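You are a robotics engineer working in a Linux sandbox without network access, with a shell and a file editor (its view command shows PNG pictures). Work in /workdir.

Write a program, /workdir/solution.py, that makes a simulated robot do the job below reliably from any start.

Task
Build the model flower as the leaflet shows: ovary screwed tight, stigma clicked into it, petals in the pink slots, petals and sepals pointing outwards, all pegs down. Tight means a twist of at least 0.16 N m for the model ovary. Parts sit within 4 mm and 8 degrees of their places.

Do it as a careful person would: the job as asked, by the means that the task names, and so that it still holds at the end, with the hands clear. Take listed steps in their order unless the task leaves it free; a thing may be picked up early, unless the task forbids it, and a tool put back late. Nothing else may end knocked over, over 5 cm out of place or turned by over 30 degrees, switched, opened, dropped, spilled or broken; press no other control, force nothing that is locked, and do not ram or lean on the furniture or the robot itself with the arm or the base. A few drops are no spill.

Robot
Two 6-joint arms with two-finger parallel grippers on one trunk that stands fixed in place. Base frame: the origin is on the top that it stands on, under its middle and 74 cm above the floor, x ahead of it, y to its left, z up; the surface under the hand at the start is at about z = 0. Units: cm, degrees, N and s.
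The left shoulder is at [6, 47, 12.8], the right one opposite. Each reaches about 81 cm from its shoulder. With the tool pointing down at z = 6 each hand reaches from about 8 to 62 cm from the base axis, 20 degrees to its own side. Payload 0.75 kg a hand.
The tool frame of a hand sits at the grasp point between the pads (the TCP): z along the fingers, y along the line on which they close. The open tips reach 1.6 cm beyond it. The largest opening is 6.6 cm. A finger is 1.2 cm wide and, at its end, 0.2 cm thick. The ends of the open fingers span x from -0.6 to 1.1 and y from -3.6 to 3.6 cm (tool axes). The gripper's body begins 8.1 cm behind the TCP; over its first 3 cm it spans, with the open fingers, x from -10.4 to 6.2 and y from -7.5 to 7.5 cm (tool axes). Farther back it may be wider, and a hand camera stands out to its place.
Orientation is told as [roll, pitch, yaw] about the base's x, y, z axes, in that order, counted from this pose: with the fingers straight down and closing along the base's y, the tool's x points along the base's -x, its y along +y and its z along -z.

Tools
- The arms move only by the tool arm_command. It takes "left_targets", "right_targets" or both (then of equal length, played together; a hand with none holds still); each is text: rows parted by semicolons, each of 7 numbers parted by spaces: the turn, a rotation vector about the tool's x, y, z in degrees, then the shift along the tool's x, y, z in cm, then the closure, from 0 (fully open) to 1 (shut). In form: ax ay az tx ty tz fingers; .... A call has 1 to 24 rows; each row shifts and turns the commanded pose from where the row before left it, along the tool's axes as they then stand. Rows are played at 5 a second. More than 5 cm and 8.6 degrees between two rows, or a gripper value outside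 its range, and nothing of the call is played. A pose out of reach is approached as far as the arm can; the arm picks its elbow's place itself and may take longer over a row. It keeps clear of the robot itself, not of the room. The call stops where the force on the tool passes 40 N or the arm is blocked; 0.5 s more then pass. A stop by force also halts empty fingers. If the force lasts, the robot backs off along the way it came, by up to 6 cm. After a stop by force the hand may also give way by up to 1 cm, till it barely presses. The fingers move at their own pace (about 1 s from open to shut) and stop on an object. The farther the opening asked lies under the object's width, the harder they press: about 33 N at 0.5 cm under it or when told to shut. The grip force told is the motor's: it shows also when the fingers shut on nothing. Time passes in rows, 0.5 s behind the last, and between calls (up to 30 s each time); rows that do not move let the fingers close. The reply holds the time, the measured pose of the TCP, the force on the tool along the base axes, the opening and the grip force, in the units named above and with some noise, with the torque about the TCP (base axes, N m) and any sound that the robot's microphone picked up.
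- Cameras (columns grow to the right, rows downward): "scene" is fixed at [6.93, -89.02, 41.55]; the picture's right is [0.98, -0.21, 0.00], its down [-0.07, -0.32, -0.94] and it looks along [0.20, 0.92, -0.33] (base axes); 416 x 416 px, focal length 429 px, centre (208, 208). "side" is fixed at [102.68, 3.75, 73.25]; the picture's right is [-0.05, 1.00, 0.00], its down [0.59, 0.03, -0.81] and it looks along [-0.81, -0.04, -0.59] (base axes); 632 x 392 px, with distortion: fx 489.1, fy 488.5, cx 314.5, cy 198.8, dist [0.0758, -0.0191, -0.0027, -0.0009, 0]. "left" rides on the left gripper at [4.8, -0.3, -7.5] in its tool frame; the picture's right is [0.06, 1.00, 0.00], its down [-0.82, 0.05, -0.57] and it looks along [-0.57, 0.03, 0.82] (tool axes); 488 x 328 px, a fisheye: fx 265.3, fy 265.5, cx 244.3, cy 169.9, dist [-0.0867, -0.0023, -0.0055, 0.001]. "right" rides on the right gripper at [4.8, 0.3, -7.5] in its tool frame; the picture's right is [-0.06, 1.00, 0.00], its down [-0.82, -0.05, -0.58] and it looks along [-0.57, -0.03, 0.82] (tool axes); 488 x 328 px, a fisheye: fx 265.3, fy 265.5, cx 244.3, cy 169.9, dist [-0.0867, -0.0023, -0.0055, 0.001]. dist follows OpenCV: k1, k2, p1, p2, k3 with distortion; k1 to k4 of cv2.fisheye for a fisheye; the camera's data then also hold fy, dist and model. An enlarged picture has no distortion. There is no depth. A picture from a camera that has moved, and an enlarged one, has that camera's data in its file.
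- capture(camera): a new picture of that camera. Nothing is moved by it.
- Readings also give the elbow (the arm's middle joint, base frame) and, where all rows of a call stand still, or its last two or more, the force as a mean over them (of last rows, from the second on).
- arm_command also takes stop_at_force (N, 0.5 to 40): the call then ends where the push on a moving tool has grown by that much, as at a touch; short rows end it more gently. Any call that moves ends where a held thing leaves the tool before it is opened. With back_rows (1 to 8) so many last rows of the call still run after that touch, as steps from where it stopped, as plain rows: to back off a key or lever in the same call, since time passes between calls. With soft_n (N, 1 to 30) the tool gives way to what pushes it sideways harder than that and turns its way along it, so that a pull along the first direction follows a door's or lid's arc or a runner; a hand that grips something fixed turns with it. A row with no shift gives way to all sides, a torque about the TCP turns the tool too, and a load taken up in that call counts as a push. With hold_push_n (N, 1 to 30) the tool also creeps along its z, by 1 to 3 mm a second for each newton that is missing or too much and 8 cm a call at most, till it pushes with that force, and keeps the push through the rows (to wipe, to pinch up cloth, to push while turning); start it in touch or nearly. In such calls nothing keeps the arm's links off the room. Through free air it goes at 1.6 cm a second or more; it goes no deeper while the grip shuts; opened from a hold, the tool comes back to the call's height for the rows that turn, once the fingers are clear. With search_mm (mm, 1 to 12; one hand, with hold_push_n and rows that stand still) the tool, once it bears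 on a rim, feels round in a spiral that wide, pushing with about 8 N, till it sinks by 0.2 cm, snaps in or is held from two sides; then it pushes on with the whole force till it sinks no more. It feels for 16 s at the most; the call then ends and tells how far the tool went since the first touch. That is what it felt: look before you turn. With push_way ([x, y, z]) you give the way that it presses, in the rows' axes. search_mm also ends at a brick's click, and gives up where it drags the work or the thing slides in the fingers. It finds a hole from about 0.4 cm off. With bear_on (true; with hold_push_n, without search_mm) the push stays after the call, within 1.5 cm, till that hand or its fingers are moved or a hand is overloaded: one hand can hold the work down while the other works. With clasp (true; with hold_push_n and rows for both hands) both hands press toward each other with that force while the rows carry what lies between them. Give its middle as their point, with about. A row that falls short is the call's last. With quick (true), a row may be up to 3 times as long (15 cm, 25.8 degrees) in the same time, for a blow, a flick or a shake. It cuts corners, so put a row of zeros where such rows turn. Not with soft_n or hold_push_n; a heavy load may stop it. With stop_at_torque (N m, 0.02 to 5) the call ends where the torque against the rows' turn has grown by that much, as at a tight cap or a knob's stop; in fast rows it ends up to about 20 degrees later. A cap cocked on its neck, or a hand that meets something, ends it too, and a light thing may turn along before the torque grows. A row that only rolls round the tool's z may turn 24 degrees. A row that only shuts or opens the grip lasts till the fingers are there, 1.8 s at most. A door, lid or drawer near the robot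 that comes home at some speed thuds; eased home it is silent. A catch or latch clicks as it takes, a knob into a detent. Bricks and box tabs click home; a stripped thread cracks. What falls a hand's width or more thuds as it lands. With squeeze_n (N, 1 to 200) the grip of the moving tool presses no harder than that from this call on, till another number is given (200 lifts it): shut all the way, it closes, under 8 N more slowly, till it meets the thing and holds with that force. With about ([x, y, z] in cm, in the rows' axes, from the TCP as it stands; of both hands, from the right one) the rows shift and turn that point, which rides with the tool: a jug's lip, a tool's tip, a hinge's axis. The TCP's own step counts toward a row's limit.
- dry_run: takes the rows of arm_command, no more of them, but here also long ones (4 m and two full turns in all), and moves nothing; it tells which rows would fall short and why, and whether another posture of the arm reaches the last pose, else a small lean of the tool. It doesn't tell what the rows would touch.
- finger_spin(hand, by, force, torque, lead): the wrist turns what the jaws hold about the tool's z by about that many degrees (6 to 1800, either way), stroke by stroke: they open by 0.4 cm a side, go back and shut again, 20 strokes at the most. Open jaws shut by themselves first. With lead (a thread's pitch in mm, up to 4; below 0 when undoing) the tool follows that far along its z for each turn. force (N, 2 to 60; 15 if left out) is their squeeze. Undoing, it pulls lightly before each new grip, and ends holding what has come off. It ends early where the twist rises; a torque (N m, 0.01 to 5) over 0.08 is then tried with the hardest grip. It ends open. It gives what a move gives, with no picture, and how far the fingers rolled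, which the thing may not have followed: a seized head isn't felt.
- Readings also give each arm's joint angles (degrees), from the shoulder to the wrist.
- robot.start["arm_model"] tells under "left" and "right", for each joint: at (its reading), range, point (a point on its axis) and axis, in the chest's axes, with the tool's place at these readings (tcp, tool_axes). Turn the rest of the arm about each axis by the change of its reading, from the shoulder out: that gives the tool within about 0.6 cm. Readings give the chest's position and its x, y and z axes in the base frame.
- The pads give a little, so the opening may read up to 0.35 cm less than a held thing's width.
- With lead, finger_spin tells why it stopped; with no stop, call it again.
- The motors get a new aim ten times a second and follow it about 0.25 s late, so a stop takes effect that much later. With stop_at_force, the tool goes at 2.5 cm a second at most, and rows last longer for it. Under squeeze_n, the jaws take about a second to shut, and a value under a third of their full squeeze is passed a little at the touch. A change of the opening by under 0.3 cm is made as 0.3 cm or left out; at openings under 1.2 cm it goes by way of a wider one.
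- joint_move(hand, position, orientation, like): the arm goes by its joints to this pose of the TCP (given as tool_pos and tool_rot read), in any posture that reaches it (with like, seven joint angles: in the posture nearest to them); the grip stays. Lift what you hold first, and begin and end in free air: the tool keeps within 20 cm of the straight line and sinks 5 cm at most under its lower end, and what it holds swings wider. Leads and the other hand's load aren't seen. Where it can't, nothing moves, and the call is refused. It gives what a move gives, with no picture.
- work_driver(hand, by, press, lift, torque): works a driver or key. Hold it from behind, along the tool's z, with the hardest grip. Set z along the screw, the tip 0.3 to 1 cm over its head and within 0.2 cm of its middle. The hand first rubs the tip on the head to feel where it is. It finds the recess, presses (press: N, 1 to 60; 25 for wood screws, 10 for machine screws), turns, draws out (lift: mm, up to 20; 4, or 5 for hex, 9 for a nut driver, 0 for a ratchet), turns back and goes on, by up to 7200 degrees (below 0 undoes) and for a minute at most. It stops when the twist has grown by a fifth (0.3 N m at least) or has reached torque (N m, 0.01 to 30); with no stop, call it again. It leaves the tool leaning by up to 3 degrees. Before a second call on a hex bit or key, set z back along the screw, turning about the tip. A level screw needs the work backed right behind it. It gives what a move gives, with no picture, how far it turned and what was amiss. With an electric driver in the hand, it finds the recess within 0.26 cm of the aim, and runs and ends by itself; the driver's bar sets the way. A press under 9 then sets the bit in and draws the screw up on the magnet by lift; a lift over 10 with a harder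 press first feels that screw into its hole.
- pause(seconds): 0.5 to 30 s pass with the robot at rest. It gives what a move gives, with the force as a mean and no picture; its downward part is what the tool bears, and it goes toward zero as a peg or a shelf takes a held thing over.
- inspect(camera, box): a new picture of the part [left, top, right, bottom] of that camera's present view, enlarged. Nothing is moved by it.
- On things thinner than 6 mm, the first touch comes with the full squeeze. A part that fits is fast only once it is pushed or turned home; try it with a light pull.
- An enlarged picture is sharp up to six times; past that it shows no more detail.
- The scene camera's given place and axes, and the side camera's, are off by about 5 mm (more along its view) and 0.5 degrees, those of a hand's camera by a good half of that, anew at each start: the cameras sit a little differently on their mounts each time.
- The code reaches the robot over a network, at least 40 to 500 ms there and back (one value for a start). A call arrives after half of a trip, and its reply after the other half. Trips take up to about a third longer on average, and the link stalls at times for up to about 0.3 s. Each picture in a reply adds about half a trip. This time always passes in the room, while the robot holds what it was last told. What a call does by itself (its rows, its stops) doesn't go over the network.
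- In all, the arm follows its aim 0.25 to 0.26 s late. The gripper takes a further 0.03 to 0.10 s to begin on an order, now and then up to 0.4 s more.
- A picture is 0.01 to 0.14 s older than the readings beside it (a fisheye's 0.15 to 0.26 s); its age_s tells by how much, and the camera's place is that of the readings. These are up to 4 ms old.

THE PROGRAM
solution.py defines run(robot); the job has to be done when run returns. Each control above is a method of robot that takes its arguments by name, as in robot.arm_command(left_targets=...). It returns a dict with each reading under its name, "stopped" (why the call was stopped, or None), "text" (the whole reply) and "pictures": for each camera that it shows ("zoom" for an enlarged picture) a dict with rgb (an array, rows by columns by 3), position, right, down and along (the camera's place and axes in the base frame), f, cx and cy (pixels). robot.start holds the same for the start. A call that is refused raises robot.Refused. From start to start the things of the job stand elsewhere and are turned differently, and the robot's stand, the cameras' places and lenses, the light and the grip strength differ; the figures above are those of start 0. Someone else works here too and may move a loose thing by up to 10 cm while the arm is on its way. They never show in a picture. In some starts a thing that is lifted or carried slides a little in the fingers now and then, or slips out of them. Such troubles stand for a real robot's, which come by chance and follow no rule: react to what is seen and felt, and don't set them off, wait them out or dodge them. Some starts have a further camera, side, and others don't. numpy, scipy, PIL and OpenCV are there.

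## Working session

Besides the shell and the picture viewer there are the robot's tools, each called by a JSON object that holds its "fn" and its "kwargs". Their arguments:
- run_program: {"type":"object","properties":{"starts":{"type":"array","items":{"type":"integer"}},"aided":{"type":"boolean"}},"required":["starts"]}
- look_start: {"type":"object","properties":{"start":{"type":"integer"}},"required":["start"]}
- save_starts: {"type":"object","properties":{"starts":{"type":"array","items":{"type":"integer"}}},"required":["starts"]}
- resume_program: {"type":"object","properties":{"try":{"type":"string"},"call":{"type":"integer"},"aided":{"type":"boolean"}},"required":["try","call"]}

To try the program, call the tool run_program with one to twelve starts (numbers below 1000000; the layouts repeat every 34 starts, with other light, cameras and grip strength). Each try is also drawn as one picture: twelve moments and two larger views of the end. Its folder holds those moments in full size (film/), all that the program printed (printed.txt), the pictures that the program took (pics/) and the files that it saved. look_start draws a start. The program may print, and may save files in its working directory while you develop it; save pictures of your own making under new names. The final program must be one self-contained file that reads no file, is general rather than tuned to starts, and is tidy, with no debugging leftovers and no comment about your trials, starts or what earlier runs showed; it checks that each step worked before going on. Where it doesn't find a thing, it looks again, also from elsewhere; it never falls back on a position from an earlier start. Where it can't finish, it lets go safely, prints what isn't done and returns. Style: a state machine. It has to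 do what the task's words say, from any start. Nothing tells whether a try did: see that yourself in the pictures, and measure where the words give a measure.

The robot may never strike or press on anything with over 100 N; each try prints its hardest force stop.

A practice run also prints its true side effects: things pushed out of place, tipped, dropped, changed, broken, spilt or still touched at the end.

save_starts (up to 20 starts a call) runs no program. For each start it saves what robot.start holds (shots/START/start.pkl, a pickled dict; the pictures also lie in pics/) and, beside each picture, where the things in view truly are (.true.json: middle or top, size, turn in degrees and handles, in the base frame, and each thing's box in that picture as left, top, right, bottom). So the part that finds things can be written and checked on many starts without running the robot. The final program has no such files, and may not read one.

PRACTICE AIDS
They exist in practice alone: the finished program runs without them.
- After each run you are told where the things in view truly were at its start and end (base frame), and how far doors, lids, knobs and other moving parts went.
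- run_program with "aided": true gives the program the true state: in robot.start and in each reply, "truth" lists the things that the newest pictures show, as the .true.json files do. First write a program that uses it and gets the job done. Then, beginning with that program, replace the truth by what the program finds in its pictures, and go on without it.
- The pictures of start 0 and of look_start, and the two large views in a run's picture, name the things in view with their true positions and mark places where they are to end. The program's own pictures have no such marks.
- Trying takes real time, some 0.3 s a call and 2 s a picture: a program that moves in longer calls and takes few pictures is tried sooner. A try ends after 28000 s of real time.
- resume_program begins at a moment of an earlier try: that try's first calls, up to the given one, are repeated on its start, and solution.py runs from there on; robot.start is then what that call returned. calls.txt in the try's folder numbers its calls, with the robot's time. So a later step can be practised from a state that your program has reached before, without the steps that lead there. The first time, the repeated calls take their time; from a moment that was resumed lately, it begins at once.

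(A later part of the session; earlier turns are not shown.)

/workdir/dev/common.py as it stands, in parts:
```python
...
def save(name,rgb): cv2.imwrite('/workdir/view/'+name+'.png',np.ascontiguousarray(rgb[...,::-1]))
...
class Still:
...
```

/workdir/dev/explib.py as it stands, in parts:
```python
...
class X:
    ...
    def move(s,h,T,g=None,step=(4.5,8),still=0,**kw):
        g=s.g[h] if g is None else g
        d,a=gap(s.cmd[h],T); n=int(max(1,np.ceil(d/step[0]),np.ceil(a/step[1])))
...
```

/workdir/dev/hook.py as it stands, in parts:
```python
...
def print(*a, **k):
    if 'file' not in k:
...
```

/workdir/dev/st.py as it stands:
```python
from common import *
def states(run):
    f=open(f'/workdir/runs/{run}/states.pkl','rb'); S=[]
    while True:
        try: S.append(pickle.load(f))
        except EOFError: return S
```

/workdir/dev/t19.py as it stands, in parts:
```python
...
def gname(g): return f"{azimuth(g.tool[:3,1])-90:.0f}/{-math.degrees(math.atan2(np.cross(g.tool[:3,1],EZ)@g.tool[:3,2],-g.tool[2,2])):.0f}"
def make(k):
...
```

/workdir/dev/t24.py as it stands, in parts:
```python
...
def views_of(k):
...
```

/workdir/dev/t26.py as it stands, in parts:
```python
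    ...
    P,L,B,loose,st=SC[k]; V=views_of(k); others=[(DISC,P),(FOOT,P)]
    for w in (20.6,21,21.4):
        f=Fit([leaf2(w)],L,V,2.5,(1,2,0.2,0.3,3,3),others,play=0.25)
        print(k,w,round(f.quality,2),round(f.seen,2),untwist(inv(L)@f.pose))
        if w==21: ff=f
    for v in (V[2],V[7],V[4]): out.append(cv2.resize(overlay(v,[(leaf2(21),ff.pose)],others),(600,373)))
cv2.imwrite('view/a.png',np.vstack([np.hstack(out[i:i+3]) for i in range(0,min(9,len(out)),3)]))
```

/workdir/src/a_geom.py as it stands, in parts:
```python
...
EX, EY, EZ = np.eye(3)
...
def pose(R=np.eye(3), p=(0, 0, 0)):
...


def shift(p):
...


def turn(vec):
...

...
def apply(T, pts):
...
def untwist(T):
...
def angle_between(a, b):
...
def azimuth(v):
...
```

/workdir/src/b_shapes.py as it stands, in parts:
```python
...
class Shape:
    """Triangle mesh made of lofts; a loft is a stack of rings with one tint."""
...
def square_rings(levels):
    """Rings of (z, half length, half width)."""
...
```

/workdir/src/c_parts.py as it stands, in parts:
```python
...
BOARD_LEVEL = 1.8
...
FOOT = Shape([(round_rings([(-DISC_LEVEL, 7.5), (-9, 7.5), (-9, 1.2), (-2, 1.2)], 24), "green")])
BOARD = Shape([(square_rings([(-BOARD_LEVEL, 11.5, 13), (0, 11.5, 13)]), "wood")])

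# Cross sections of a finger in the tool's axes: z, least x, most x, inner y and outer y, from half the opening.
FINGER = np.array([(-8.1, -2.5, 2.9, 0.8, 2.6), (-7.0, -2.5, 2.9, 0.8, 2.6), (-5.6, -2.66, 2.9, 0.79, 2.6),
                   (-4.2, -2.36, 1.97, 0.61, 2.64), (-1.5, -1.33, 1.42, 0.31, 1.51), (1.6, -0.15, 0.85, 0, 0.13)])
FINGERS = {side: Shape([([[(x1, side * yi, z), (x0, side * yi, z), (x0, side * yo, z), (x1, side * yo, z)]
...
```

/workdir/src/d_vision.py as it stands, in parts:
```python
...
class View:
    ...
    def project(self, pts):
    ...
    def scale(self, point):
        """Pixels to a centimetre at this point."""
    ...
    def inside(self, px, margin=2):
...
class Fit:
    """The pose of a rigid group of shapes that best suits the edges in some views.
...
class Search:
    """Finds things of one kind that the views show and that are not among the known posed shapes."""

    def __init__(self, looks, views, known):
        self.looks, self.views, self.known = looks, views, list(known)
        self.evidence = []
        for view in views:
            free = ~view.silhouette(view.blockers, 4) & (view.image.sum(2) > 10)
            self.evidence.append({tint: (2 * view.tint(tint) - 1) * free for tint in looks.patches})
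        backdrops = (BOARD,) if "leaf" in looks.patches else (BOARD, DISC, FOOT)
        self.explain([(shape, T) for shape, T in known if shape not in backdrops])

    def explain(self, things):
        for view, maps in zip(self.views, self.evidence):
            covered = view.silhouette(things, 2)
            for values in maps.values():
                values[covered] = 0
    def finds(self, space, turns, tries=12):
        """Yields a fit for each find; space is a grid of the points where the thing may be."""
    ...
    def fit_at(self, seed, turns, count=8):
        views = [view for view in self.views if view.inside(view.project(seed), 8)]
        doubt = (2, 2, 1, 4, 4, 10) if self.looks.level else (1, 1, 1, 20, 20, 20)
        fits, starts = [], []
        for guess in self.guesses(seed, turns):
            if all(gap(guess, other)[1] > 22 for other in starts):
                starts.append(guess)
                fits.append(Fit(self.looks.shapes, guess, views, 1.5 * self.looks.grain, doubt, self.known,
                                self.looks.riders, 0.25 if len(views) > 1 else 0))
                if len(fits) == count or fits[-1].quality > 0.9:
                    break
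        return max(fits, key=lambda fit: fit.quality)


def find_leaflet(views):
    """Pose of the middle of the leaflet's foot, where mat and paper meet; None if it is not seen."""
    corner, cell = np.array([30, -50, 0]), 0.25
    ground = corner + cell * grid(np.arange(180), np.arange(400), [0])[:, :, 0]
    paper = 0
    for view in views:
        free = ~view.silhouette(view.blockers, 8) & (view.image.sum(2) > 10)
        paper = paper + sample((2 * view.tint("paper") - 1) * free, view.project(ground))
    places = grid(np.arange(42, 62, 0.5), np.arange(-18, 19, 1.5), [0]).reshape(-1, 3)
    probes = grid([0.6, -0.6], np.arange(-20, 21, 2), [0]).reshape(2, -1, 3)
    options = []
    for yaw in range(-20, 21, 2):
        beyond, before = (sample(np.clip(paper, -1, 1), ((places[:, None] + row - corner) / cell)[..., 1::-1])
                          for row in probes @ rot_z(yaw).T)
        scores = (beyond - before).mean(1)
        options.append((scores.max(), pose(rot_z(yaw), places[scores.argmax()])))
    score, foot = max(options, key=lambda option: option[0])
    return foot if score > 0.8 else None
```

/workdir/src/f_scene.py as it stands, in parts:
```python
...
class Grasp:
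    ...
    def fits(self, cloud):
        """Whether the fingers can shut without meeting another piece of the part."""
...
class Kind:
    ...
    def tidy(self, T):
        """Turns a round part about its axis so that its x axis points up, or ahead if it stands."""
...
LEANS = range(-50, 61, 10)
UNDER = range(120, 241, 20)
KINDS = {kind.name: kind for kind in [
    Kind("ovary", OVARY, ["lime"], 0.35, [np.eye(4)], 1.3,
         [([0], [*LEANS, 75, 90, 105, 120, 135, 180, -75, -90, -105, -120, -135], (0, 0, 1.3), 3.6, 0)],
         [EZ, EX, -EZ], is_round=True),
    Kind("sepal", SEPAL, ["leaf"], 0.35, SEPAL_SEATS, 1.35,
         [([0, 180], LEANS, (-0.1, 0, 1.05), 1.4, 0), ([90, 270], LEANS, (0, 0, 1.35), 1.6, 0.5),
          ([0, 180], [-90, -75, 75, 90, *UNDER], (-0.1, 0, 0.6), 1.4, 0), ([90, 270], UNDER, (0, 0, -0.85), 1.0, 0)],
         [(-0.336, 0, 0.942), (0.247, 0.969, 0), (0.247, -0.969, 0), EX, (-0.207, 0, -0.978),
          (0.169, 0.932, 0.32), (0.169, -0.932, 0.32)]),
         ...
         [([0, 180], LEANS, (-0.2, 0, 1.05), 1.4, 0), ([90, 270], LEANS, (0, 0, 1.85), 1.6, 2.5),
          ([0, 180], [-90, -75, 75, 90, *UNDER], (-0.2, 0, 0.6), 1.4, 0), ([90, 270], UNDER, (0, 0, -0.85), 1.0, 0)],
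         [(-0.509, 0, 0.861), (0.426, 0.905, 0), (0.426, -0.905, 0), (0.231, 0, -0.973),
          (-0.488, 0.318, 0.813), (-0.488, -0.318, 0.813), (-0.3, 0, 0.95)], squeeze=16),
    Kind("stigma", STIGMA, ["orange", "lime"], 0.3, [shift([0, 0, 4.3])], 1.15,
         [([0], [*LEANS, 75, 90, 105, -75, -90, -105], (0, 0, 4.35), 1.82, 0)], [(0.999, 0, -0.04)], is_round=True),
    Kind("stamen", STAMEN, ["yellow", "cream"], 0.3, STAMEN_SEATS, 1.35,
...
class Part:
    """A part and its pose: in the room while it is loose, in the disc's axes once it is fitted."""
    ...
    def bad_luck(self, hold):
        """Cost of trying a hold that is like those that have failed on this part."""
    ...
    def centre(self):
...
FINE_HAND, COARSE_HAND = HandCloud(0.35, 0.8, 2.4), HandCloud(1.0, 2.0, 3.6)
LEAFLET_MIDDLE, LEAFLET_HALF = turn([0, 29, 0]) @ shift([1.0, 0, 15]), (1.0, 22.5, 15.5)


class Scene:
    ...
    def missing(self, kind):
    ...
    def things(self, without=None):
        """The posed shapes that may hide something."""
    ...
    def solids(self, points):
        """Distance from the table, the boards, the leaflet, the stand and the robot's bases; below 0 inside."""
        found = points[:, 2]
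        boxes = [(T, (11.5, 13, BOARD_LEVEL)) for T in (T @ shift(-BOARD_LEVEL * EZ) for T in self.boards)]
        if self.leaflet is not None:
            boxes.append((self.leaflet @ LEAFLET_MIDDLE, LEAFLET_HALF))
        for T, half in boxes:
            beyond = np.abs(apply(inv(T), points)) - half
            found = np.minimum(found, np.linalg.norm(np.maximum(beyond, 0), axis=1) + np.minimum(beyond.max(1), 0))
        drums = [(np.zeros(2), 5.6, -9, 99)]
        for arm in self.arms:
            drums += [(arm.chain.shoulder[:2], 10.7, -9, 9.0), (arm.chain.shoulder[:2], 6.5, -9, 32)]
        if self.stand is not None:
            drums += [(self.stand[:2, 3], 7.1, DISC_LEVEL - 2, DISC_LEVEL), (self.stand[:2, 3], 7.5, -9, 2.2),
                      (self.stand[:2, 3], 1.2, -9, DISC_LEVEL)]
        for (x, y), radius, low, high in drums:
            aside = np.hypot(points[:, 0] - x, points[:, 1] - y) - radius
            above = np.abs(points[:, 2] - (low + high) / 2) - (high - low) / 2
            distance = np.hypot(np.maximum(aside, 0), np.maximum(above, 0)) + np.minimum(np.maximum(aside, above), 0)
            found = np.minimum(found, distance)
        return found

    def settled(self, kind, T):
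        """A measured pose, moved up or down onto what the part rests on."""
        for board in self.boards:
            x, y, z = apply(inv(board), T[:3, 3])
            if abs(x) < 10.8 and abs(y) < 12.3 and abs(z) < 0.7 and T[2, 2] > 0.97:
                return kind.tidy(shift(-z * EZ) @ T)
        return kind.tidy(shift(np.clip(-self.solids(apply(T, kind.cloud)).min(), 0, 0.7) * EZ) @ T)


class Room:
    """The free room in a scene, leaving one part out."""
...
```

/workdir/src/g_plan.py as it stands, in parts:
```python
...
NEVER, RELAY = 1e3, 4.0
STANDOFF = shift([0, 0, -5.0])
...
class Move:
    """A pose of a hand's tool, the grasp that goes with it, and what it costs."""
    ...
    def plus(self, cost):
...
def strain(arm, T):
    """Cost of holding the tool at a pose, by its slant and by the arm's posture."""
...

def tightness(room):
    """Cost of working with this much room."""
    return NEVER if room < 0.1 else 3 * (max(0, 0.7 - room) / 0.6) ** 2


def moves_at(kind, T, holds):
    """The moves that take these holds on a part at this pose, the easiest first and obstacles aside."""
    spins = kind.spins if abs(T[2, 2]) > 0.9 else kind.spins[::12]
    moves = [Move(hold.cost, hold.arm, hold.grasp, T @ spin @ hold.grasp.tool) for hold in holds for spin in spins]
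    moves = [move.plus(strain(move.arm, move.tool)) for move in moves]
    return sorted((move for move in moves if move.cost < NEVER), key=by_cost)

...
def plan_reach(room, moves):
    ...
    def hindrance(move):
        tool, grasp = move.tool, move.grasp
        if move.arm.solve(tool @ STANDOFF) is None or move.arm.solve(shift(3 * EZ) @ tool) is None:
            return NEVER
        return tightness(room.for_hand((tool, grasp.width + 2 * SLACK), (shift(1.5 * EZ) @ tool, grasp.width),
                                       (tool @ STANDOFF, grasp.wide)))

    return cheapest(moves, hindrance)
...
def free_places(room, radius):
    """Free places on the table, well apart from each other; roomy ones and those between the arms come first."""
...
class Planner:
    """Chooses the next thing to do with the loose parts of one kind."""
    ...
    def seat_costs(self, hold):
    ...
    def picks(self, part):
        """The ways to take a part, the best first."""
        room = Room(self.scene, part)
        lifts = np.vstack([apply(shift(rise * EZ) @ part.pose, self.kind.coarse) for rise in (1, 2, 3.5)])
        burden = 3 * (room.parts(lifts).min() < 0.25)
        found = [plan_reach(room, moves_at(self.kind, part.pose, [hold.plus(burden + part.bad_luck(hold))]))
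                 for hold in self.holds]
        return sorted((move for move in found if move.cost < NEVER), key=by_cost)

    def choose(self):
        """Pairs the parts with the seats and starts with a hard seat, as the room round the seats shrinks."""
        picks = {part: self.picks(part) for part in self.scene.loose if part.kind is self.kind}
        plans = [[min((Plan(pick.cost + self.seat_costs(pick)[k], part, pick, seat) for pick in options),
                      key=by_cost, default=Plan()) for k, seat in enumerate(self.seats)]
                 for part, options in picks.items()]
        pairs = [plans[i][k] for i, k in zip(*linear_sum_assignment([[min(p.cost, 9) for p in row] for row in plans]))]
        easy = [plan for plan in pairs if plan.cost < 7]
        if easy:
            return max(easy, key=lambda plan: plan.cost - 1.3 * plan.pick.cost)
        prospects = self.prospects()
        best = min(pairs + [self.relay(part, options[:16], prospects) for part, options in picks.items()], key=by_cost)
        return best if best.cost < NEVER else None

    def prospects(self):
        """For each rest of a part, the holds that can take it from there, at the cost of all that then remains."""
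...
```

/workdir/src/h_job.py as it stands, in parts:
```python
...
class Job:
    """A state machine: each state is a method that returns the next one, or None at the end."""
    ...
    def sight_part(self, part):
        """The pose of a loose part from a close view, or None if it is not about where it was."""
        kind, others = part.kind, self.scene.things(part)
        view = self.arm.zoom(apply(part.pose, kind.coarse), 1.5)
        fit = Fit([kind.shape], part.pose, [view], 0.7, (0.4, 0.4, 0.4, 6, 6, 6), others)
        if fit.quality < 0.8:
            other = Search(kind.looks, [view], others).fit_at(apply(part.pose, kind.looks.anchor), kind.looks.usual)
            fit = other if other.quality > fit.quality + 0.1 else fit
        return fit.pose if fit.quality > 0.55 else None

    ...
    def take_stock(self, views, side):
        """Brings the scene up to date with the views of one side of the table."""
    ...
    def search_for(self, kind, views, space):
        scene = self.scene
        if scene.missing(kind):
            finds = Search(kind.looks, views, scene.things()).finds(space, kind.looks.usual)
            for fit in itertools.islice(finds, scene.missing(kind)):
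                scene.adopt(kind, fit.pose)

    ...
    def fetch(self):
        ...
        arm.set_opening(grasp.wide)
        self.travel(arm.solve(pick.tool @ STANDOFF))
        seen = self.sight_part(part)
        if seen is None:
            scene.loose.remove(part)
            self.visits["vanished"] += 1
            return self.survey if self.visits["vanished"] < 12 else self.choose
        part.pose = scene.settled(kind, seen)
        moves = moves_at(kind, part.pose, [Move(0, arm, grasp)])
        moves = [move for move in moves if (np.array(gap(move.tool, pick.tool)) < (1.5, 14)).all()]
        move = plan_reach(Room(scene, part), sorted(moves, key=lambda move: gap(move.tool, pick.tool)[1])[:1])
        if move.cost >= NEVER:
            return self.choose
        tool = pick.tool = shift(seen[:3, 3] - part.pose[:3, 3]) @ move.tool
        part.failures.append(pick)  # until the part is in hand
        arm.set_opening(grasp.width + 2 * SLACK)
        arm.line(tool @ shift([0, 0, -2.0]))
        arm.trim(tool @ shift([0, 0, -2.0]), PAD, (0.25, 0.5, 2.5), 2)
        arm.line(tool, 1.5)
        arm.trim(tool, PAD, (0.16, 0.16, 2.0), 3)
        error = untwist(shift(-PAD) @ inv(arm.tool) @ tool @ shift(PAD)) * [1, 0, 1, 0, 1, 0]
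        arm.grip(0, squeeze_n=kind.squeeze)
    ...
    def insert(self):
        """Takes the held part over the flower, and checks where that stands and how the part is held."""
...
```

```bash
cd /workdir; sed -i 's/for w in (20.6,21,21.4)/for w in (20.2,20.4,20.6)/; s/if w==21:/if w==20.4:/; s/tilt=29/tilt=31/g' dev/t26.py; python3 - <<'EOF'
s=open('/workdir/dev/t26.py').read()
i=s.index('    for v in (V[2]')
s=s[:i]+'''    for v in V[1:4]:
        c=apply(ff.pose,[6,20,2])
        if not v.inside(v.project(c),5): continue
        R=int(11*v.scale(c)); Z=400/(2*R); im=cv2.resize(cv2.getRectSubPix(np.clip(v.image,0,255).astype(np.uint8),(2*R,2*R),tuple(v.project(c).tolist())),(400,400),interpolation=cv2.INTER_CUBIC)
        for p in [(x,20.4,0) for x in range(0,17,2)]+[(12,y,0) for y in range(10,21,2)]+[apply(turn([0,31,0]),(0,20.4,h)) for h in range(0,20,2)]:
            cv2.circle(im,tuple(((v.project(apply(ff.pose,p))-v.project(c))*Z+200).astype(int).tolist()),2,(255,0,0),-1)
        out.append(im)
out=out[:12]; out+=[out[0]*0]*(-len(out)%4)
save('a',np.vstack([np.hstack(out[i:i+4]) for i in range(0,len(out),4)]))
'''
open('/workdir/dev/t26.py','w').write(s)
EOF
python3 dev/t26.py 15 8 1 28
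```

```text
15 20.2 0.74 0.16 [ 0.301  0.623  0.049  0.143 -0.134  0.816]
15 20.4 0.77 0.16 [ 0.449  0.284 -0.088  0.249  0.064  0.901]
15 20.6 0.8 0.16 [ 0.355  0.06   0.013  0.072 -0.219  0.873]
8 20.2 0.84 0.13 [ 0.331  1.114 -0.034 -0.008  0.984 -0.687]
8 20.4 0.81 0.14 [ 0.286  1.286  0.023 -0.021  0.516 -0.693]
8 20.6 0.83 0.13 [ 0.225  1.339  0.1   -0.083  0.285 -0.729]
1 20.2 0.71 0.14 [ 0.427 -0.622  0.006  0.062  0.703  0.412]
1 20.4 0.71 0.14 [ 0.394 -0.421  0.029  0.072 -0.018  0.441]
1 20.6 0.7 0.14 [ 0.332 -0.342  0.092  0.073 -0.716  0.443]
28 20.2 0.71 0.13 [ 0.409 -0.092 -0.043 -0.036  2.987 -0.005]
28 20.4 0.72 0.14 [ 0.361 -0.3    0.025 -0.099  2.286 -0.056]
28 20.6 0.74 0.13 [ 0.317 -0.573  0.066 -0.139  1.029 -0.107]
```

View /workdir/view/a.png

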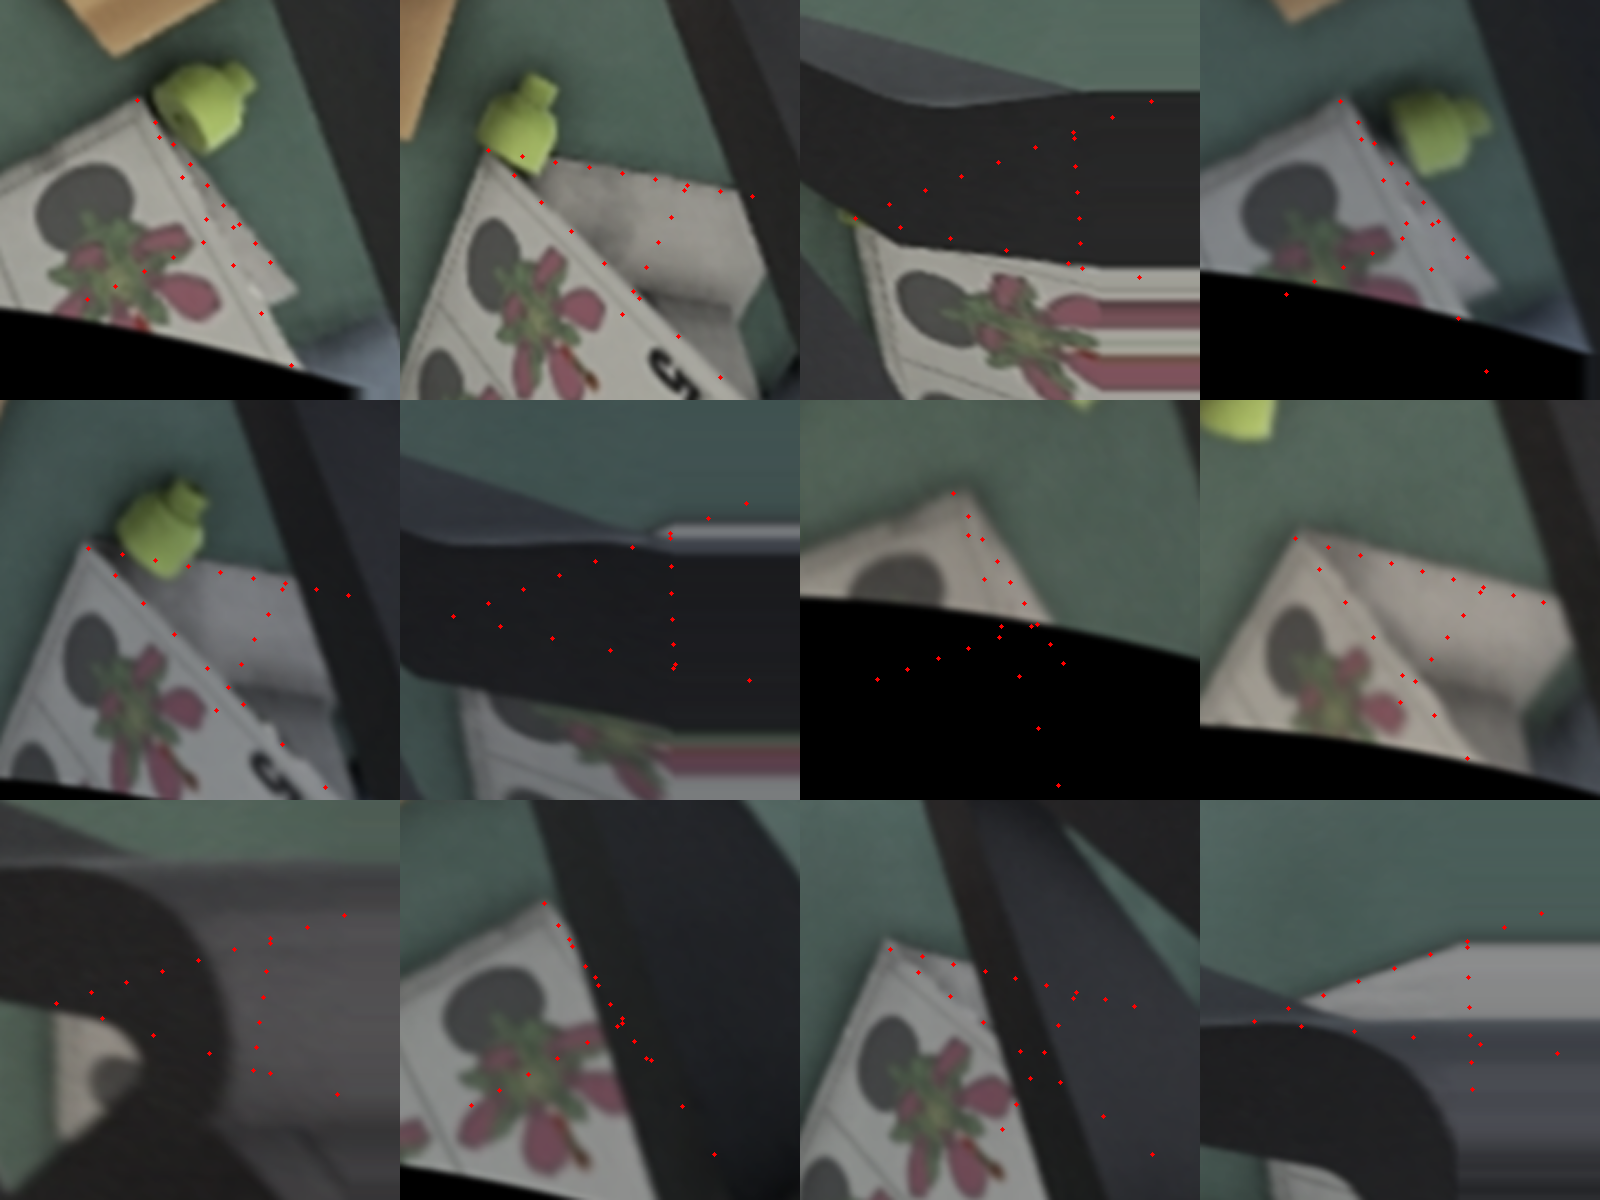

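```bash
cd /workdir && cat > dev/ed.py <<'EOF'
class F:
    def __init__(s,p): s.p='/workdir/'+p; s.s=open(s.p).read()
    def rep(s,a,b,n=1):
        assert s.s.count(a)==n,(s.p,a,s.s.count(a)); s.s=s.s.replace(a,b); open(s.p,'w').write(s.s); return s
EOF
python3 - <<'EOF'
import sys; sys.path.insert(0,'dev')
from ed import F
F('src/c_parts.py').rep('''BOARD = Shape([(square_rings([(-BOARD_LEVEL, 11.5, 13), (0, 11.5, 13)]), "wood")])
''','''BOARD = Shape([(square_rings([(-BOARD_LEVEL, 11.5, 13), (0, 11.5, 13)]), "wood")])
LEAFLET_TILT = turn([0, 31, 0])
LEAFLET = Shape([([apply(LEAFLET_TILT, [(0, y, 0), (0.3, y, 0), (0.3, y, 29.7), (0, y, 29.7)])
                   for y in np.linspace(-20.7, 20.7, 8)], "paper")])
''')
F('src/d_vision.py').rep('''    return foot if score > 0.8 else None
''','''    return Fit([LEAFLET], foot, views, 2.5, (1, 2, 0.05, 0.1, 0.1, 3), play=0.25).pose if score > 0.8 else None
''')
f=F('src/f_scene.py')
f.rep('''LEAFLET_MIDDLE, LEAFLET_HALF = turn([0, 29, 0]) @ shift([1.0, 0, 15]), (1.0, 22.5, 15.5)
''','')
f.rep('''            boxes.append((self.leaflet @ LEAFLET_MIDDLE, LEAFLET_HALF))
''','''            boxes.append((self.leaflet @ LEAFLET_TILT @ shift([0.5, 0, 15]), (0.7, 21, 15.5)))
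''')
f.rep('''        return kind.tidy(shift(np.clip(-self.solids(apply(T, kind.cloud)).min(), 0, 0.7) * EZ) @ T)
''','''        rises = np.arange(0, 0.71, 0.05)
        sunk = [max(0, -self.solids(apply(T, kind.cloud) + rise * EZ).min()) + 0.6 * rise for rise in rises]
        return kind.tidy(shift(rises[np.argmin(sunk)] * EZ) @ T)
''')
f.rep('''         [([0], [*LEANS, 75, 90, 105, 120, 135, 180, -75, -90, -105, -120, -135], (0, 0, 1.3), 3.6, 0)],
''','''         [([0], [*LEANS, *ASIDE, -135, -120, 120, 135, 180], (0, 0, 1.3), 3.6, 0)],
''')
f.rep('''UNDER = range(120, 241, 20)
''','''ASIDE = (-105, -90, -75, 75, 90, 105)
UNDER = range(120, 241, 20)
''')
f.rep('''          ([0, 180], [-90, -75, 75, 90, *UNDER], (-0.1, 0, 0.6), 1.4, 0), ([90, 270], UNDER, (0, 0, -0.85), 1.0, 0)],
''','''          ([0, 180], [*ASIDE, *UNDER], (-0.1, 0, 0.6), 1.4, 0), ([90, 270], [*ASIDE, *UNDER], (0, 0, -0.85), 1.0, 0),
          ([90, 270], ASIDE, (0, 0, 1.6), 1.6, 1)],
''')
f.rep('''          ([0, 180], [-90, -75, 75, 90, *UNDER], (-0.2, 0, 0.6), 1.4, 0), ([90, 270], UNDER, (0, 0, -0.85), 1.0, 0)],
''','''          ([0, 180], [*ASIDE, *UNDER], (-0.2, 0, 0.6), 1.4, 0), ([90, 270], [*ASIDE, *UNDER], (0, 0, -0.85), 1.0, 0)],
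''')
f.rep('[*LEANS, 75, 90, 105, -75, -90, -105]','[*LEANS, *ASIDE]',2)
g=F('src/g_plan.py')
g.rep('''def tightness(room):
    """Cost of working with this much room."""
    return NEVER if room < 0.1 else 3 * (max(0, 0.7 - room) / 0.6) ** 2


def moves_at(kind, T, holds):
    """The moves that take these holds on a part at this pose, the easiest first and obstacles aside."""
    spins = kind.spins if abs(T[2, 2]) > 0.9 else kind.spins[::12]
    moves = [Move(hold.cost, hold.arm, hold.grasp, T @ spin @ hold.grasp.tool) for hold in holds for spin in spins]
    moves = [move.plus(strain(move.arm, move.tool)) for move in moves]
''','''def tightness(room, least=0.1):
    """Cost of working with this much room."""
    return NEVER if room < least else 3 * (max(0, 0.7 - room) / 0.6) ** 2 + 6 * (room < 0.1)


def moves_at(kind, T, holds, slanted=False):
    """The moves that take these holds on a part at this pose, the easiest first and obstacles aside.

    A round part that lies is taken from straight above, or with slanted also from its sides.
    """
    spins = kind.spins if slanted or abs(T[2, 2]) > 0.9 else kind.spins[::12]
    moves = [Move(hold.cost, hold.arm, hold.grasp, T @ spin @ hold.grasp.tool) for hold in holds for spin in spins]
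    moves = [move.plus(strain(move.arm, move.tool) + slanted * 2 * move.tool[2, 1] ** 2) for move in moves]
''')
g.rep('''                                       (tool @ STANDOFF, grasp.wide)))
''','''                                       (tool @ STANDOFF, grasp.wide)), -0.3)
''')
g.rep('''moves_at(self.kind, part.pose, [hold.plus(burden + part.bad_luck(hold))]))''','''moves_at(self.kind, part.pose, [hold.plus(burden + part.bad_luck(hold))], True))''')
h=F('src/h_job.py')
h.rep('''moves_at(kind, part.pose, [Move(0, arm, grasp)])''','''moves_at(kind, part.pose, [Move(0, arm, grasp)], True)''')
h.rep('''        if move.cost >= NEVER:
            return self.choose
        tool = pick''','''        if move.cost > pick.cost + 5:
            return self.choose
        tool = pick''')
EOF
cat > dev/t27.py <<'EOF'
from t24 import *
SC=pickle.load(open('dev/scenes2.pkl','rb'))
for k in sorted(SC):
    V=views_of(k); a,b=find_leaflet(V[:5]),find_leaflet(V[5:])
    print(k,[None if x is None else untwist(x)[[0,1,5]].round(1).tolist() for x in (a,b)],end=' | ')
    SC[k]=(SC[k][0],a if a is not None else b,*SC[k][2:])
pickle.dump(SC,open('dev/scenes2.pkl','wb'))
EOF
OMP_NUM_THREADS=1 python3 dev/t27.py
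```

```text
0 [[51.9, 4.9, 2.8], [51.7, 4.4, 2.8]] | 1 [[51.6, -11.4, -5.5], [51.3, -12.7, -5.6]] | 2 [[51.1, -6.0, 0.3], [50.7, -6.7, 0.2]] | 3 [[48.2, -3.3, 2.2], [48.7, -3.4, 2.1]] | 4 [[53.2, -3.7, 0.9], [52.7, -5.1, 0.7]] | 5 [[47.3, 9.2, -0.2], [47.2, 8.6, -0.1]] | 6 [[53.3, -4.8, -0.2], [52.9, -5.8, -0.5]] | 7 [[51.2, -0.7, 1.0], [51.0, -1.6, 0.9]] | 8 [[51.6, -6.1, -0.7], [52.0, -6.5, -0.7]] | 9 [[47.6, 6.9, -0.5], [48.0, 6.1, -0.5]] | 10 [[51.9, -2.9, -1.9], [51.5, -4.0, -1.9]] | 11 [[47.2, -1.8, -2.3], [47.1, -2.8, -2.3]] | 12 [[49.5, -8.4, -0.2], [49.5, -9.5, -0.4]] | 13 [[46.6, 8.5, -2.7], [46.1, 7.5, -2.7]] | 14 [[52.0, 6.3, 2.7], [51.8, 5.7, 2.6]] | 15 [[50.3, -4.3, 0.8], [50.4, -5.0, 0.8]] | 16 [[43.9, 7.6, -0.8], [43.8, 6.7, -0.9]] | 17 [[51.2, 2.0, -5.7], [50.3, 1.0, -5.7]] | 18 [[51.6, -0.3, -4.5], [51.2, -1.1, -4.5]] | 19 [[47.3, 2.6, -0.4], [47.2, 1.8, -0.4]] | 20 [[50.6, -1.9, -0.3], [50.7, -2.9, -0.3]] | 21 [[50.4, 7.5, 4.8], [50.8, 6.5, 4.7]] | 22 [[46.9, 10.3, 3.8], [47.2, 10.3, 3.7]] | 23 [[50.2, -1.8, -1.5], [50.4, -2.8, -1.5]] | 24 [[50.7, 3.8, -6.0], [50.7, 3.1, -6.0]] | 25 [[48.2, 14.7, 6.7], [48.4, 13.3, 6.7]] | 26 [[46.4, 11.3, -4.2], [46.9, 10.7, -4.2]] | 27 [[49.9, -11.3, -1.4], [49.6, -12.4, -1.5]] | 28 [[52.6, 4.3, -0.1], [53.1, 3.8, -0.1]] | 29 [[52.5, 1.1, -2.7], [52.6, -0.1, -2.8]] | 30 [[51.3, 10.7, 0.6], [51.7, 9.8, 0.5]] | 31 [[51.0, -0.1, -0.7], [51.4, -0.5, -0.7]] | 32 [[51.6, -2.3, 1.7], [51.3, -3.5, 1.6]] | 33 [[49.4, 6.5, 2.5], [49.2, 5.8, 2.5]] | 
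```

```bash
cd /workdir && python3 - <<'EOF'
import sys; sys.path.insert(0,'dev')
from ed import F
F('src/c_parts.py').rep('-20.7, 20.7','-21.1, 21.1')
F('src/f_scene.py').rep('(0.7, 21, 15.5)','(0.7, 21.3, 15.5)')
EOF
export OMP_NUM_THREADS=1; python3 dev/t27.py >/dev/null; time python3 dev/t19.py
```

```text
0 [62, 54] | ova l0/-60:2.7 | sep r-90/-140:14.6R l90/40:6.5 | pet l0/-40:4.0 l0/-10:4.5R l-180/10:4.8R | sti r0/-90:8.3R (8s)
1 [55, 56] | ova l0/-105:7.1R | sep r-180/20:4.1 r0/40:2.6 (6s)
2 [51, 53] | sep r-90/-50:3.5 | sti r0/50:4.4 (8s)
3 [48, 59] | ova l0/50:5.5 | sep r90/50:5.0 | sta r0/50:3.0 r0/-60:11.5R l0/50:3.9 (7s)
4 [56, 52] | ova l0/90:6.9R (7s)
5 [53, 52] | ova l0/50:3.0 (8s)
6 [54, 50] | sep r90/120:13.0R r90/50:4.9 r-90/105:18.5R r90/-105:12.6R l-90/50:5.5 (11s)
7 [54, 49] | ova l0/50:4.5 (8s)
8 [57, 53] | pet l0/-20:4.5R (7s)
9 [58, 54] | ova l0/90:7.1R | pet l0/-30:5.0R | sti r0/105:7.6R (8s)
10 [52, 52] | pet l0/-40:4.2 (8s)
11 [51, 54] | ova l0/-135:8.1R (8s)
12 [52, 51] (7s)
13 [50, 54] | ova l0/105:7.2R (8s)
14 [55, 55] (7s)
15 [55, 49] | sep r90/-140:14.8R r-90/50:5.8 | sti r0/-90:7.4R (10s)
16 [46, 58] | ova l0/-60:4.7 | sti r0/50:2.9 | sta r0/50:5.1 r0/40:4.2 (7s)
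17 [54, 54] | ova l0/50:2.6 (7s)
18 [56, 53] | pet l0/-40:4.4 (7s)
19 [54, 55] | sep l0/-0:2.7 | sti r0/50:4.5 (9s)
20 [56, 55] | pet l0/-30:2.5 (7s)
21 [51, 50] (9s)
22 [48, 56] | ova l0/-60:3.3 (7s)
23 [59, 53] | ova l0/-90:6.9R | pet l0/-10:4.6R (8s)
24 [50, 53] | ova l0/-60:4.6 | pet l0/-60:6.9R | sti r0/90:7.3R (9s)
25 [50, 59] | pet NONE[(([28., 21.,  1.]), ([-0.3, -0.1,  0.9]))] | sta r0/50:2.6 r0/50:11.5R l0/50:3.9 (8s)
26 [49, 53] | ova l0/75:7.3R | sep r-180/20:4.1 r-90/90:11.1R l-90/50:5.5 (10s)
27 [57, 55] | pet l0/-20:4.7R (9s)
28 [52, 54] | sep r-90/160:18.9R r90/-140:13.9R r-90/50:5.5 (8s)
29 [56, 51] | sep r90/-140:13.5R r-90/50:5.5 r-90/-140:14.9R r90/50:6.6 r0/-160:18.5R r90/-140:20.0R r-90/90:11.7R r-90/50:5.5 (13s)
30 [53, 53] (9s)
31 [56, 52] | ova l0/50:3.9 | sti r0/105:19.1R r0/50:2.5 (9s)
32 [62, 49] | sep r-180/20:3.8 | pet l0/-40:4.0 l0/-10:4.4R l0/10:5.9R (11s)
33 [50, 61] | ova l0/-90:6.9R | sti r0/105:7.6R | sta r0/50:3.7 r0/50:11.4R l0/50:3.9 (9s)
real	2m26.379s
user	4m42.572s
sys	0m0.421s
```

```bash
cd /workdir; export OMP_NUM_THREADS=1; python3 dev/t23.py 25 petal 28 21 | cut -c1-200; grep -A22 "== 25" dev/summ.txt | grep petal; python3 dev/t24.py a 25 28 21  6 24 -17 28 20 -20; python3 dev/t22.py | grep BAD | cut -c1-250
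```

```text
stand [33.527  5.648 11.2  ] leaflet [48.207 14.33   0.01  -0.017 -0.008  6.612] boards [array([30.569, 32.876,  8.775]), array([ 35.312, -26.364,   6.263])]
part [27.729 21.346  1.359] z [0.049 0.325 0.944] x [ 0.448  0.838 -0.312] near []
0.34 l -180/-20 0.5 [  35.    7.  132.   58.   45. -127.] True True 0.34 [24.9 18.6  1.7] [ 0.8 -0.   1.6]
0.29 l -180/-10 0.3 [  41.    5.  130.   42.   40. -108.] True True 0.29 [25.  18.7  1.8] [ 0.8 -0.   1.6]
0.29 l -180/-0 0.1 [ 47.   4. 127.  24.  39. -87.] True True 0.29 [25.  18.7  1.8] [ 0.8 -0.   1.6]
0.28 l -180/-30 0.9 [  30.   11.  133.   68.   53. -141.] True True 0.28 [29.8 29.8  5.2] [  6.4  -1.5 -10. ]
0.26 l 0/-0 0.1 [ 46.   4. 128.  25.  39.  91.] True True 0.26 [24.9 18.8  1.8] [-0.2  0.1  1.6]
-0.02 l 0/-10 0.0 [ 52.   5. 124.   7.  42. 111.] True True -0.02 [28.1 15.5 12.4] [ 2.9 -4.  -8.1]
-0.42 l -180/10 0.0 [ 53.   5. 124.   7.  42. -68.] True True -0.42 [28.9 14.5 12.6] [-2.8  5.2 -8.1]
    model petal [24.6, 40.1, 2.8] [6.2, 9.3, 5.1] -83.0 3 [0.0, 5.7] 
    model petal [25.7, 31.5, 2.8] [6.2, 9.3, 5.1] -83.0 4 [0.0, 5.7] 
    model petal [28.1, 20.7, 1.4] [6.2, 9.3, 5.1] -28.0 19 [-2.8, 5.6] 
    model petal [35.5, 41.4, 2.8] [6.2, 9.3, 5.1] -83.0 4 [0.0, 5.7] 
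    model petal [36.6, 32.9, 2.8] [6.2, 9.3, 5.1] -83.0 4 [0.0, 5.7] 
    model petal [23.4, 23.3, 2.8] [6.2, 9.3, 5.1] -93.0 4 [0.0, 5.7] 
    model petal [23.8, 31.9, 2.8] [6.2, 9.3, 5.1] -93.0 4 [0.0, 5.7] 
    model petal [24.3, 40.5, 2.8] [6.2, 9.3, 5.1] -93.0 4 [0.0, 5.7] 
    model petal [34.8, 31.3, 2.8] [6.2, 9.3, 5.1] -93.0 4 [0.0, 5.7] 
0: BAD sepal[ 26.1 -21.5   2. ] t3 e1.1 t173; ovary [39.  16.   3.9] ax[-0.9  0.5 -0. ] stigma [ 13.5 -33.    0.4] ax[ 0.6 -0.8  0. ]   52
1: BAD sepal[ 42.2 -47.6   1.5] t90 e20.4 t9; ovary [46.3 18.6  1.8] ax[-0.1  0.9 -0.4]   51
3: stand off 1.3 BAD sepal[  4.8 -23.5   0.9] t20 e1.5 t19; BAD sepal[ 11.6 -30.7   0.9] t20 e1.4 t19; BAD sepal[ 21.1 -21.5   2. ] t3 e1.5 t4; BAD sepal[ 28.6 -14.    2. ] t28 e1.4 t26; BAD sepal[ 36.1 -41.6   1.5] t90 e1.6 t90; BAD stamen[ 36.5 -36
15: BAD sepal[ 26.5 -41.1   2. ] t3 e1.4 t175; ovary [50.6 19.7  2.1] ax[ 0.1  1.  -0.1] stigma [  9.7 -29.1   0.8] ax[-0.3  0.9  0.1]   50
25: BAD sepal[ 28.3 -37.7   2. ] t3 e1.4 t6; BAD stamen[ 42.  -16.5   4.8] t0 e1.3 t1; BAD stamen[ 42.4 -21.5   4.8] t0 e1.4 t1; BAD stamen[ 42.8 -26.5   4.8] t0 e1.5 t0; BAD stamen[ 43.2 -31.5   4.8] t0 e1.5 t1; BAD stamen[ 43.7 -36.5   4.8] t0 e1.6
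29: BAD sepal[ 11.8 -30.5   0.9] t20 e0.8 t163; BAD sepal[ 27.9 -31.2   2. ] t4 e1.5 t173; BAD sepal[ 28.1 -26.2   2. ] t3 e1.4 t173; ovary [43.3 18.   3.6] ax[ 0.6 -0.8 -0. ]   52
```

```bash
cd /workdir; export OMP_NUM_THREADS=1; cat > dev/t28.py <<'EOF'
from t19 import *
k=int(sys.argv[1]); K=KINDS[sys.argv[2]]; sc=make(k)
for KK in KINDS.values():
    if KK is K: break
    for p,seat in zip([p for p in sc.loose if p.kind is KK],KK.seats): sc.loose.remove(p); sc.fitted.append(Part(KK,seat))
for it in range(12):
    if not any(p.kind is K for p in sc.loose): break
    P=Planner(sc,K); pl=P.choose()
    print('seats',[(round(azimuth((sc.stand@s)[:3,3]-sc.stand[:3,3])),[round(min(P.seat_costs(h)[i] for h in P.holds if h.arm is a),1) for a in sc.arms]) for i,s in enumerate(P.seats)])
    if pl is None:
        part=next(p for p in sc.loose if p.kind is K); pk=P.picks(part); print([(m.arm.hand[0],gname(m.grasp),round(m.cost,1)) for m in pk]); print([[(m.arm.hand[0],gname(m.grasp),round(m.cost,1)) for m in r[:4]] for r in P.prospects()]); print(free_places(Room(sc,part),K.shape.radius)); break
    print('  ',pl.part.centre.round(0),pl.part.pose[2,:3].round(1),pl.pick.arm.hand,gname(pl.pick.grasp),round(pl.pick.cost,1),round(pl.cost,1),'relay to' if pl.seat is None else round(azimuth((sc.stand@pl.seat)[:3,3]-sc.stand[:3,3])),'' if pl.spot is None else (pl.spot[:3,3].round(0),pl.spot[2,:3].round(1)))
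    if pl.spot is None: sc.loose.remove(pl.part); sc.fitted.append(Part(K,pl.seat))
    else: pl.part.pose=pl.spot
EOF
python3 dev/t28.py 25 petal
```

```text
seats [(90, [np.float64(0.0), np.float64(1.9)]), (162, [np.float64(0.0), 1000.0]), (-126, [np.float64(0.0), np.float64(0.4)]), (-54, [np.float64(0.1), np.float64(0.5)]), (18, [np.float64(0.0), np.float64(1.9)])]
   [24. 41.  3.] [-0.1 -0.   1. ] left 0/10 0.1 0.2 18 
seats [(90, [np.float64(0.0), np.float64(1.9)]), (162, [np.float64(0.0), 1000.0]), (-126, [np.float64(0.0), np.float64(0.4)]), (-54, [np.float64(0.1), np.float64(0.5)])]
   [36. 34.  3.] [-0.1 -0.   1. ] left 0/-0 0.0 0.1 -54 
seats [(90, [np.float64(0.0), np.float64(1.9)]), (162, [np.float64(0.0), 1000.0]), (-126, [np.float64(0.0), np.float64(0.4)])]
   [25. 32.  3.] [-0.1  0.   1. ] left 0/-0 0.0 0.0 -126 
seats [(90, [np.float64(0.0), np.float64(1.9)]), (162, [np.float64(0.0), 1000.0])]
   [35. 42.  3.] [-0.1 -0.   1. ] left 0/-0 0.0 0.0 90 
seats [(162, [np.float64(0.0), 1000.0])]
[('l', '-180/-30', np.float64(2.5))]
[[('l', '0/-0', np.float64(0.0)), ('l', '0/-10', np.float64(0.1)), ('l', '0/10', np.float64(0.1)), ('l', '0/-20', np.float64(0.3))], [], [], [], [('l', '0/-0', np.float64(0.0)), ('l', '0/-10', np.float64(0.1)), ('l', '0/-20', np.float64(0.3)), ('l', '-180/-0', np.float64(0.3))]]
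[array([14.,  0.,  0.]), array([14.,  8.,  0.]), array([16., -8.,  0.]), array([ 10., -12.,   0.]), array([ 8., 12.,  0.]), array([14., 16.,  0.]), array([ 14., -18.,   0.]), array([22., -4.,  0.]), array([ 8., 20.,  0.]), array([  8., -22.,   0.])]
```

```bash
cd /workdir && python3 - <<'EOF'
import sys; sys.path.insert(0,'dev')
from ed import F
F('src/g_plan.py').rep('''            return max(easy, key=lambda plan: plan.cost - 1.3 * plan.pick.cost)
''','''            return max(easy, key=lambda plan: plan.cost - 1.3 * plan.pick.cost
                       + max(0, 24 - np.linalg.norm((plan.part.centre - self.scene.stand[:3, 3])[:2])))
''').rep('''        """Pairs the parts with the seats and starts with a hard seat, as the room round the seats shrinks."""
''','''        """Pairs the parts with the seats. Hard seats and parts near the stand come first, as the flower grows."""
''')
d=F('src/d_vision.py')
d.rep('''    """Finds things of one kind that the views show and that are not among the known posed shapes."""

    def __init__(self, looks, views, known):
        self.looks, self.views, self.known = looks, views, list(known)
''','''    """Finds things of one kind that the views show and that are not among the known posed shapes.

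    oddness: gives for a pose how much less its fit is to be trusted.
    """

    def __init__(self, looks, views, known, oddness=lambda T: 0):
        self.looks, self.views, self.known, self.oddness = looks, views, list(known), oddness
''')
d.rep('''                if len(fits) == count or fits[-1].quality > 0.9:
''','''                fits[-1].quality -= self.oddness(fits[-1].pose)
                if len(fits) == count or fits[-1].quality > 0.9:
''')
F('src/f_scene.py').rep('''    def settled(self, kind, T):
''','''    def search(self, kind, views, without=None):
        """A search for parts that distrusts poses in which they would reach into something solid."""
        def oddness(T):
            return 0 if T[2, 2] > 0.97 else 0.3 * max(0, -self.solids(apply(T, kind.coarse)).min() - 0.5)

        return Search(kind.looks, views, self.things(without), oddness)

    def settled(self, kind, T):
''')
h=F('src/h_job.py')
h.rep('Search(kind.looks, [view], others).fit_at(','self.scene.search(kind, [view], part).fit_at(')
h.rep('Search(kind.looks, views, scene.things()).finds(','scene.search(kind, views).finds(')
EOF
cat > dev/t29.py <<'EOF'
from t24 import *
from multiprocessing import Pool
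import re
np.set_printoptions(precision=1)
TR={}
for l in open('dev/summ.txt'):
    if l.startswith('=='): k=int(l.split()[1]); TR[k]=[]
    else:
        m=re.match(r'\s+(?:flower )?model (\w+) (\[.*?\]) \[.*?\] (\S+) (\S+)',l)
        if m: TR[k].append((m[1],np.array(eval(m[2])),int(m[4])))
SC=pickle.load(open('dev/scenes2.pkl','rb'))
def one(k):
    P,Lf,B,loose,st=SC[k]; V=views_of(k); t0=time.time()
    job=Job(Still(st)); sc=job.scene; sc.stand=P
    for side in (1,-1): job.take_stock([v for i,v in enumerate(V) if (i<5)==(V[0].place[1,3]*side>0)],side)
    loose=[(p.kind.name,p.pose) for p in sc.loose]; s=f'{k}: '
    off=next(c[:2]-P[:2,3] for n,c,t in TR[k] if n=='stand'); off=np.linalg.norm(off) if np.linalg.norm(off)<2 else 0
    for n,c,tilt in TR[k]:
        if n=='stand': continue
        c2=[(np.linalg.norm(apply(T,KINDS[n].shape.centre)-c),angle_between(T[:3,2],EZ)) for m,T in loose if m==n]
        e,t=min(c2,default=(99,0))
        if e>1.3+off or abs(t-tilt)>14: s+=f'BAD {n}{c} t{tilt} e{e:.1f} t{t:.0f}; '
    s+=str({K.name:sc.missing(K) for K in KINDS.values() if sc.missing(K)} or '')+f' {time.time()-t0:.0f}s'
    return k,s,(P,sc.leaflet,sc.boards,loose,st)
if __name__=='__main__':
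    for k,s,v in Pool(2).imap(one,[int(a) for a in sys.argv[1:]] or sorted(SC)): print(s,end=' | ',flush=True); SC[k]=v
    pickle.dump(SC,open('dev/scenes2.pkl','wb'))
EOF
cp dev/scenes2.pkl dev/scenes2.bak; OMP_NUM_THREADS=1 python3 dev/t29.py 0 1 15 29 6 28
```

```text
0:  18s | 1: BAD sepal[ 42.2 -47.6   1.5] t90 e20.4 t9; {'sepal': 1} 23s | 15:  17s | 29: BAD sepal[ 11.8 -30.5   0.9] t20 e0.8 t163; BAD sepal[ 27.9 -31.2   2. ] t4 e1.5 t173; BAD sepal[ 28.1 -26.2   2. ] t3 e1.4 t173;  17s | 6:  18s | 28:  17s | 
```

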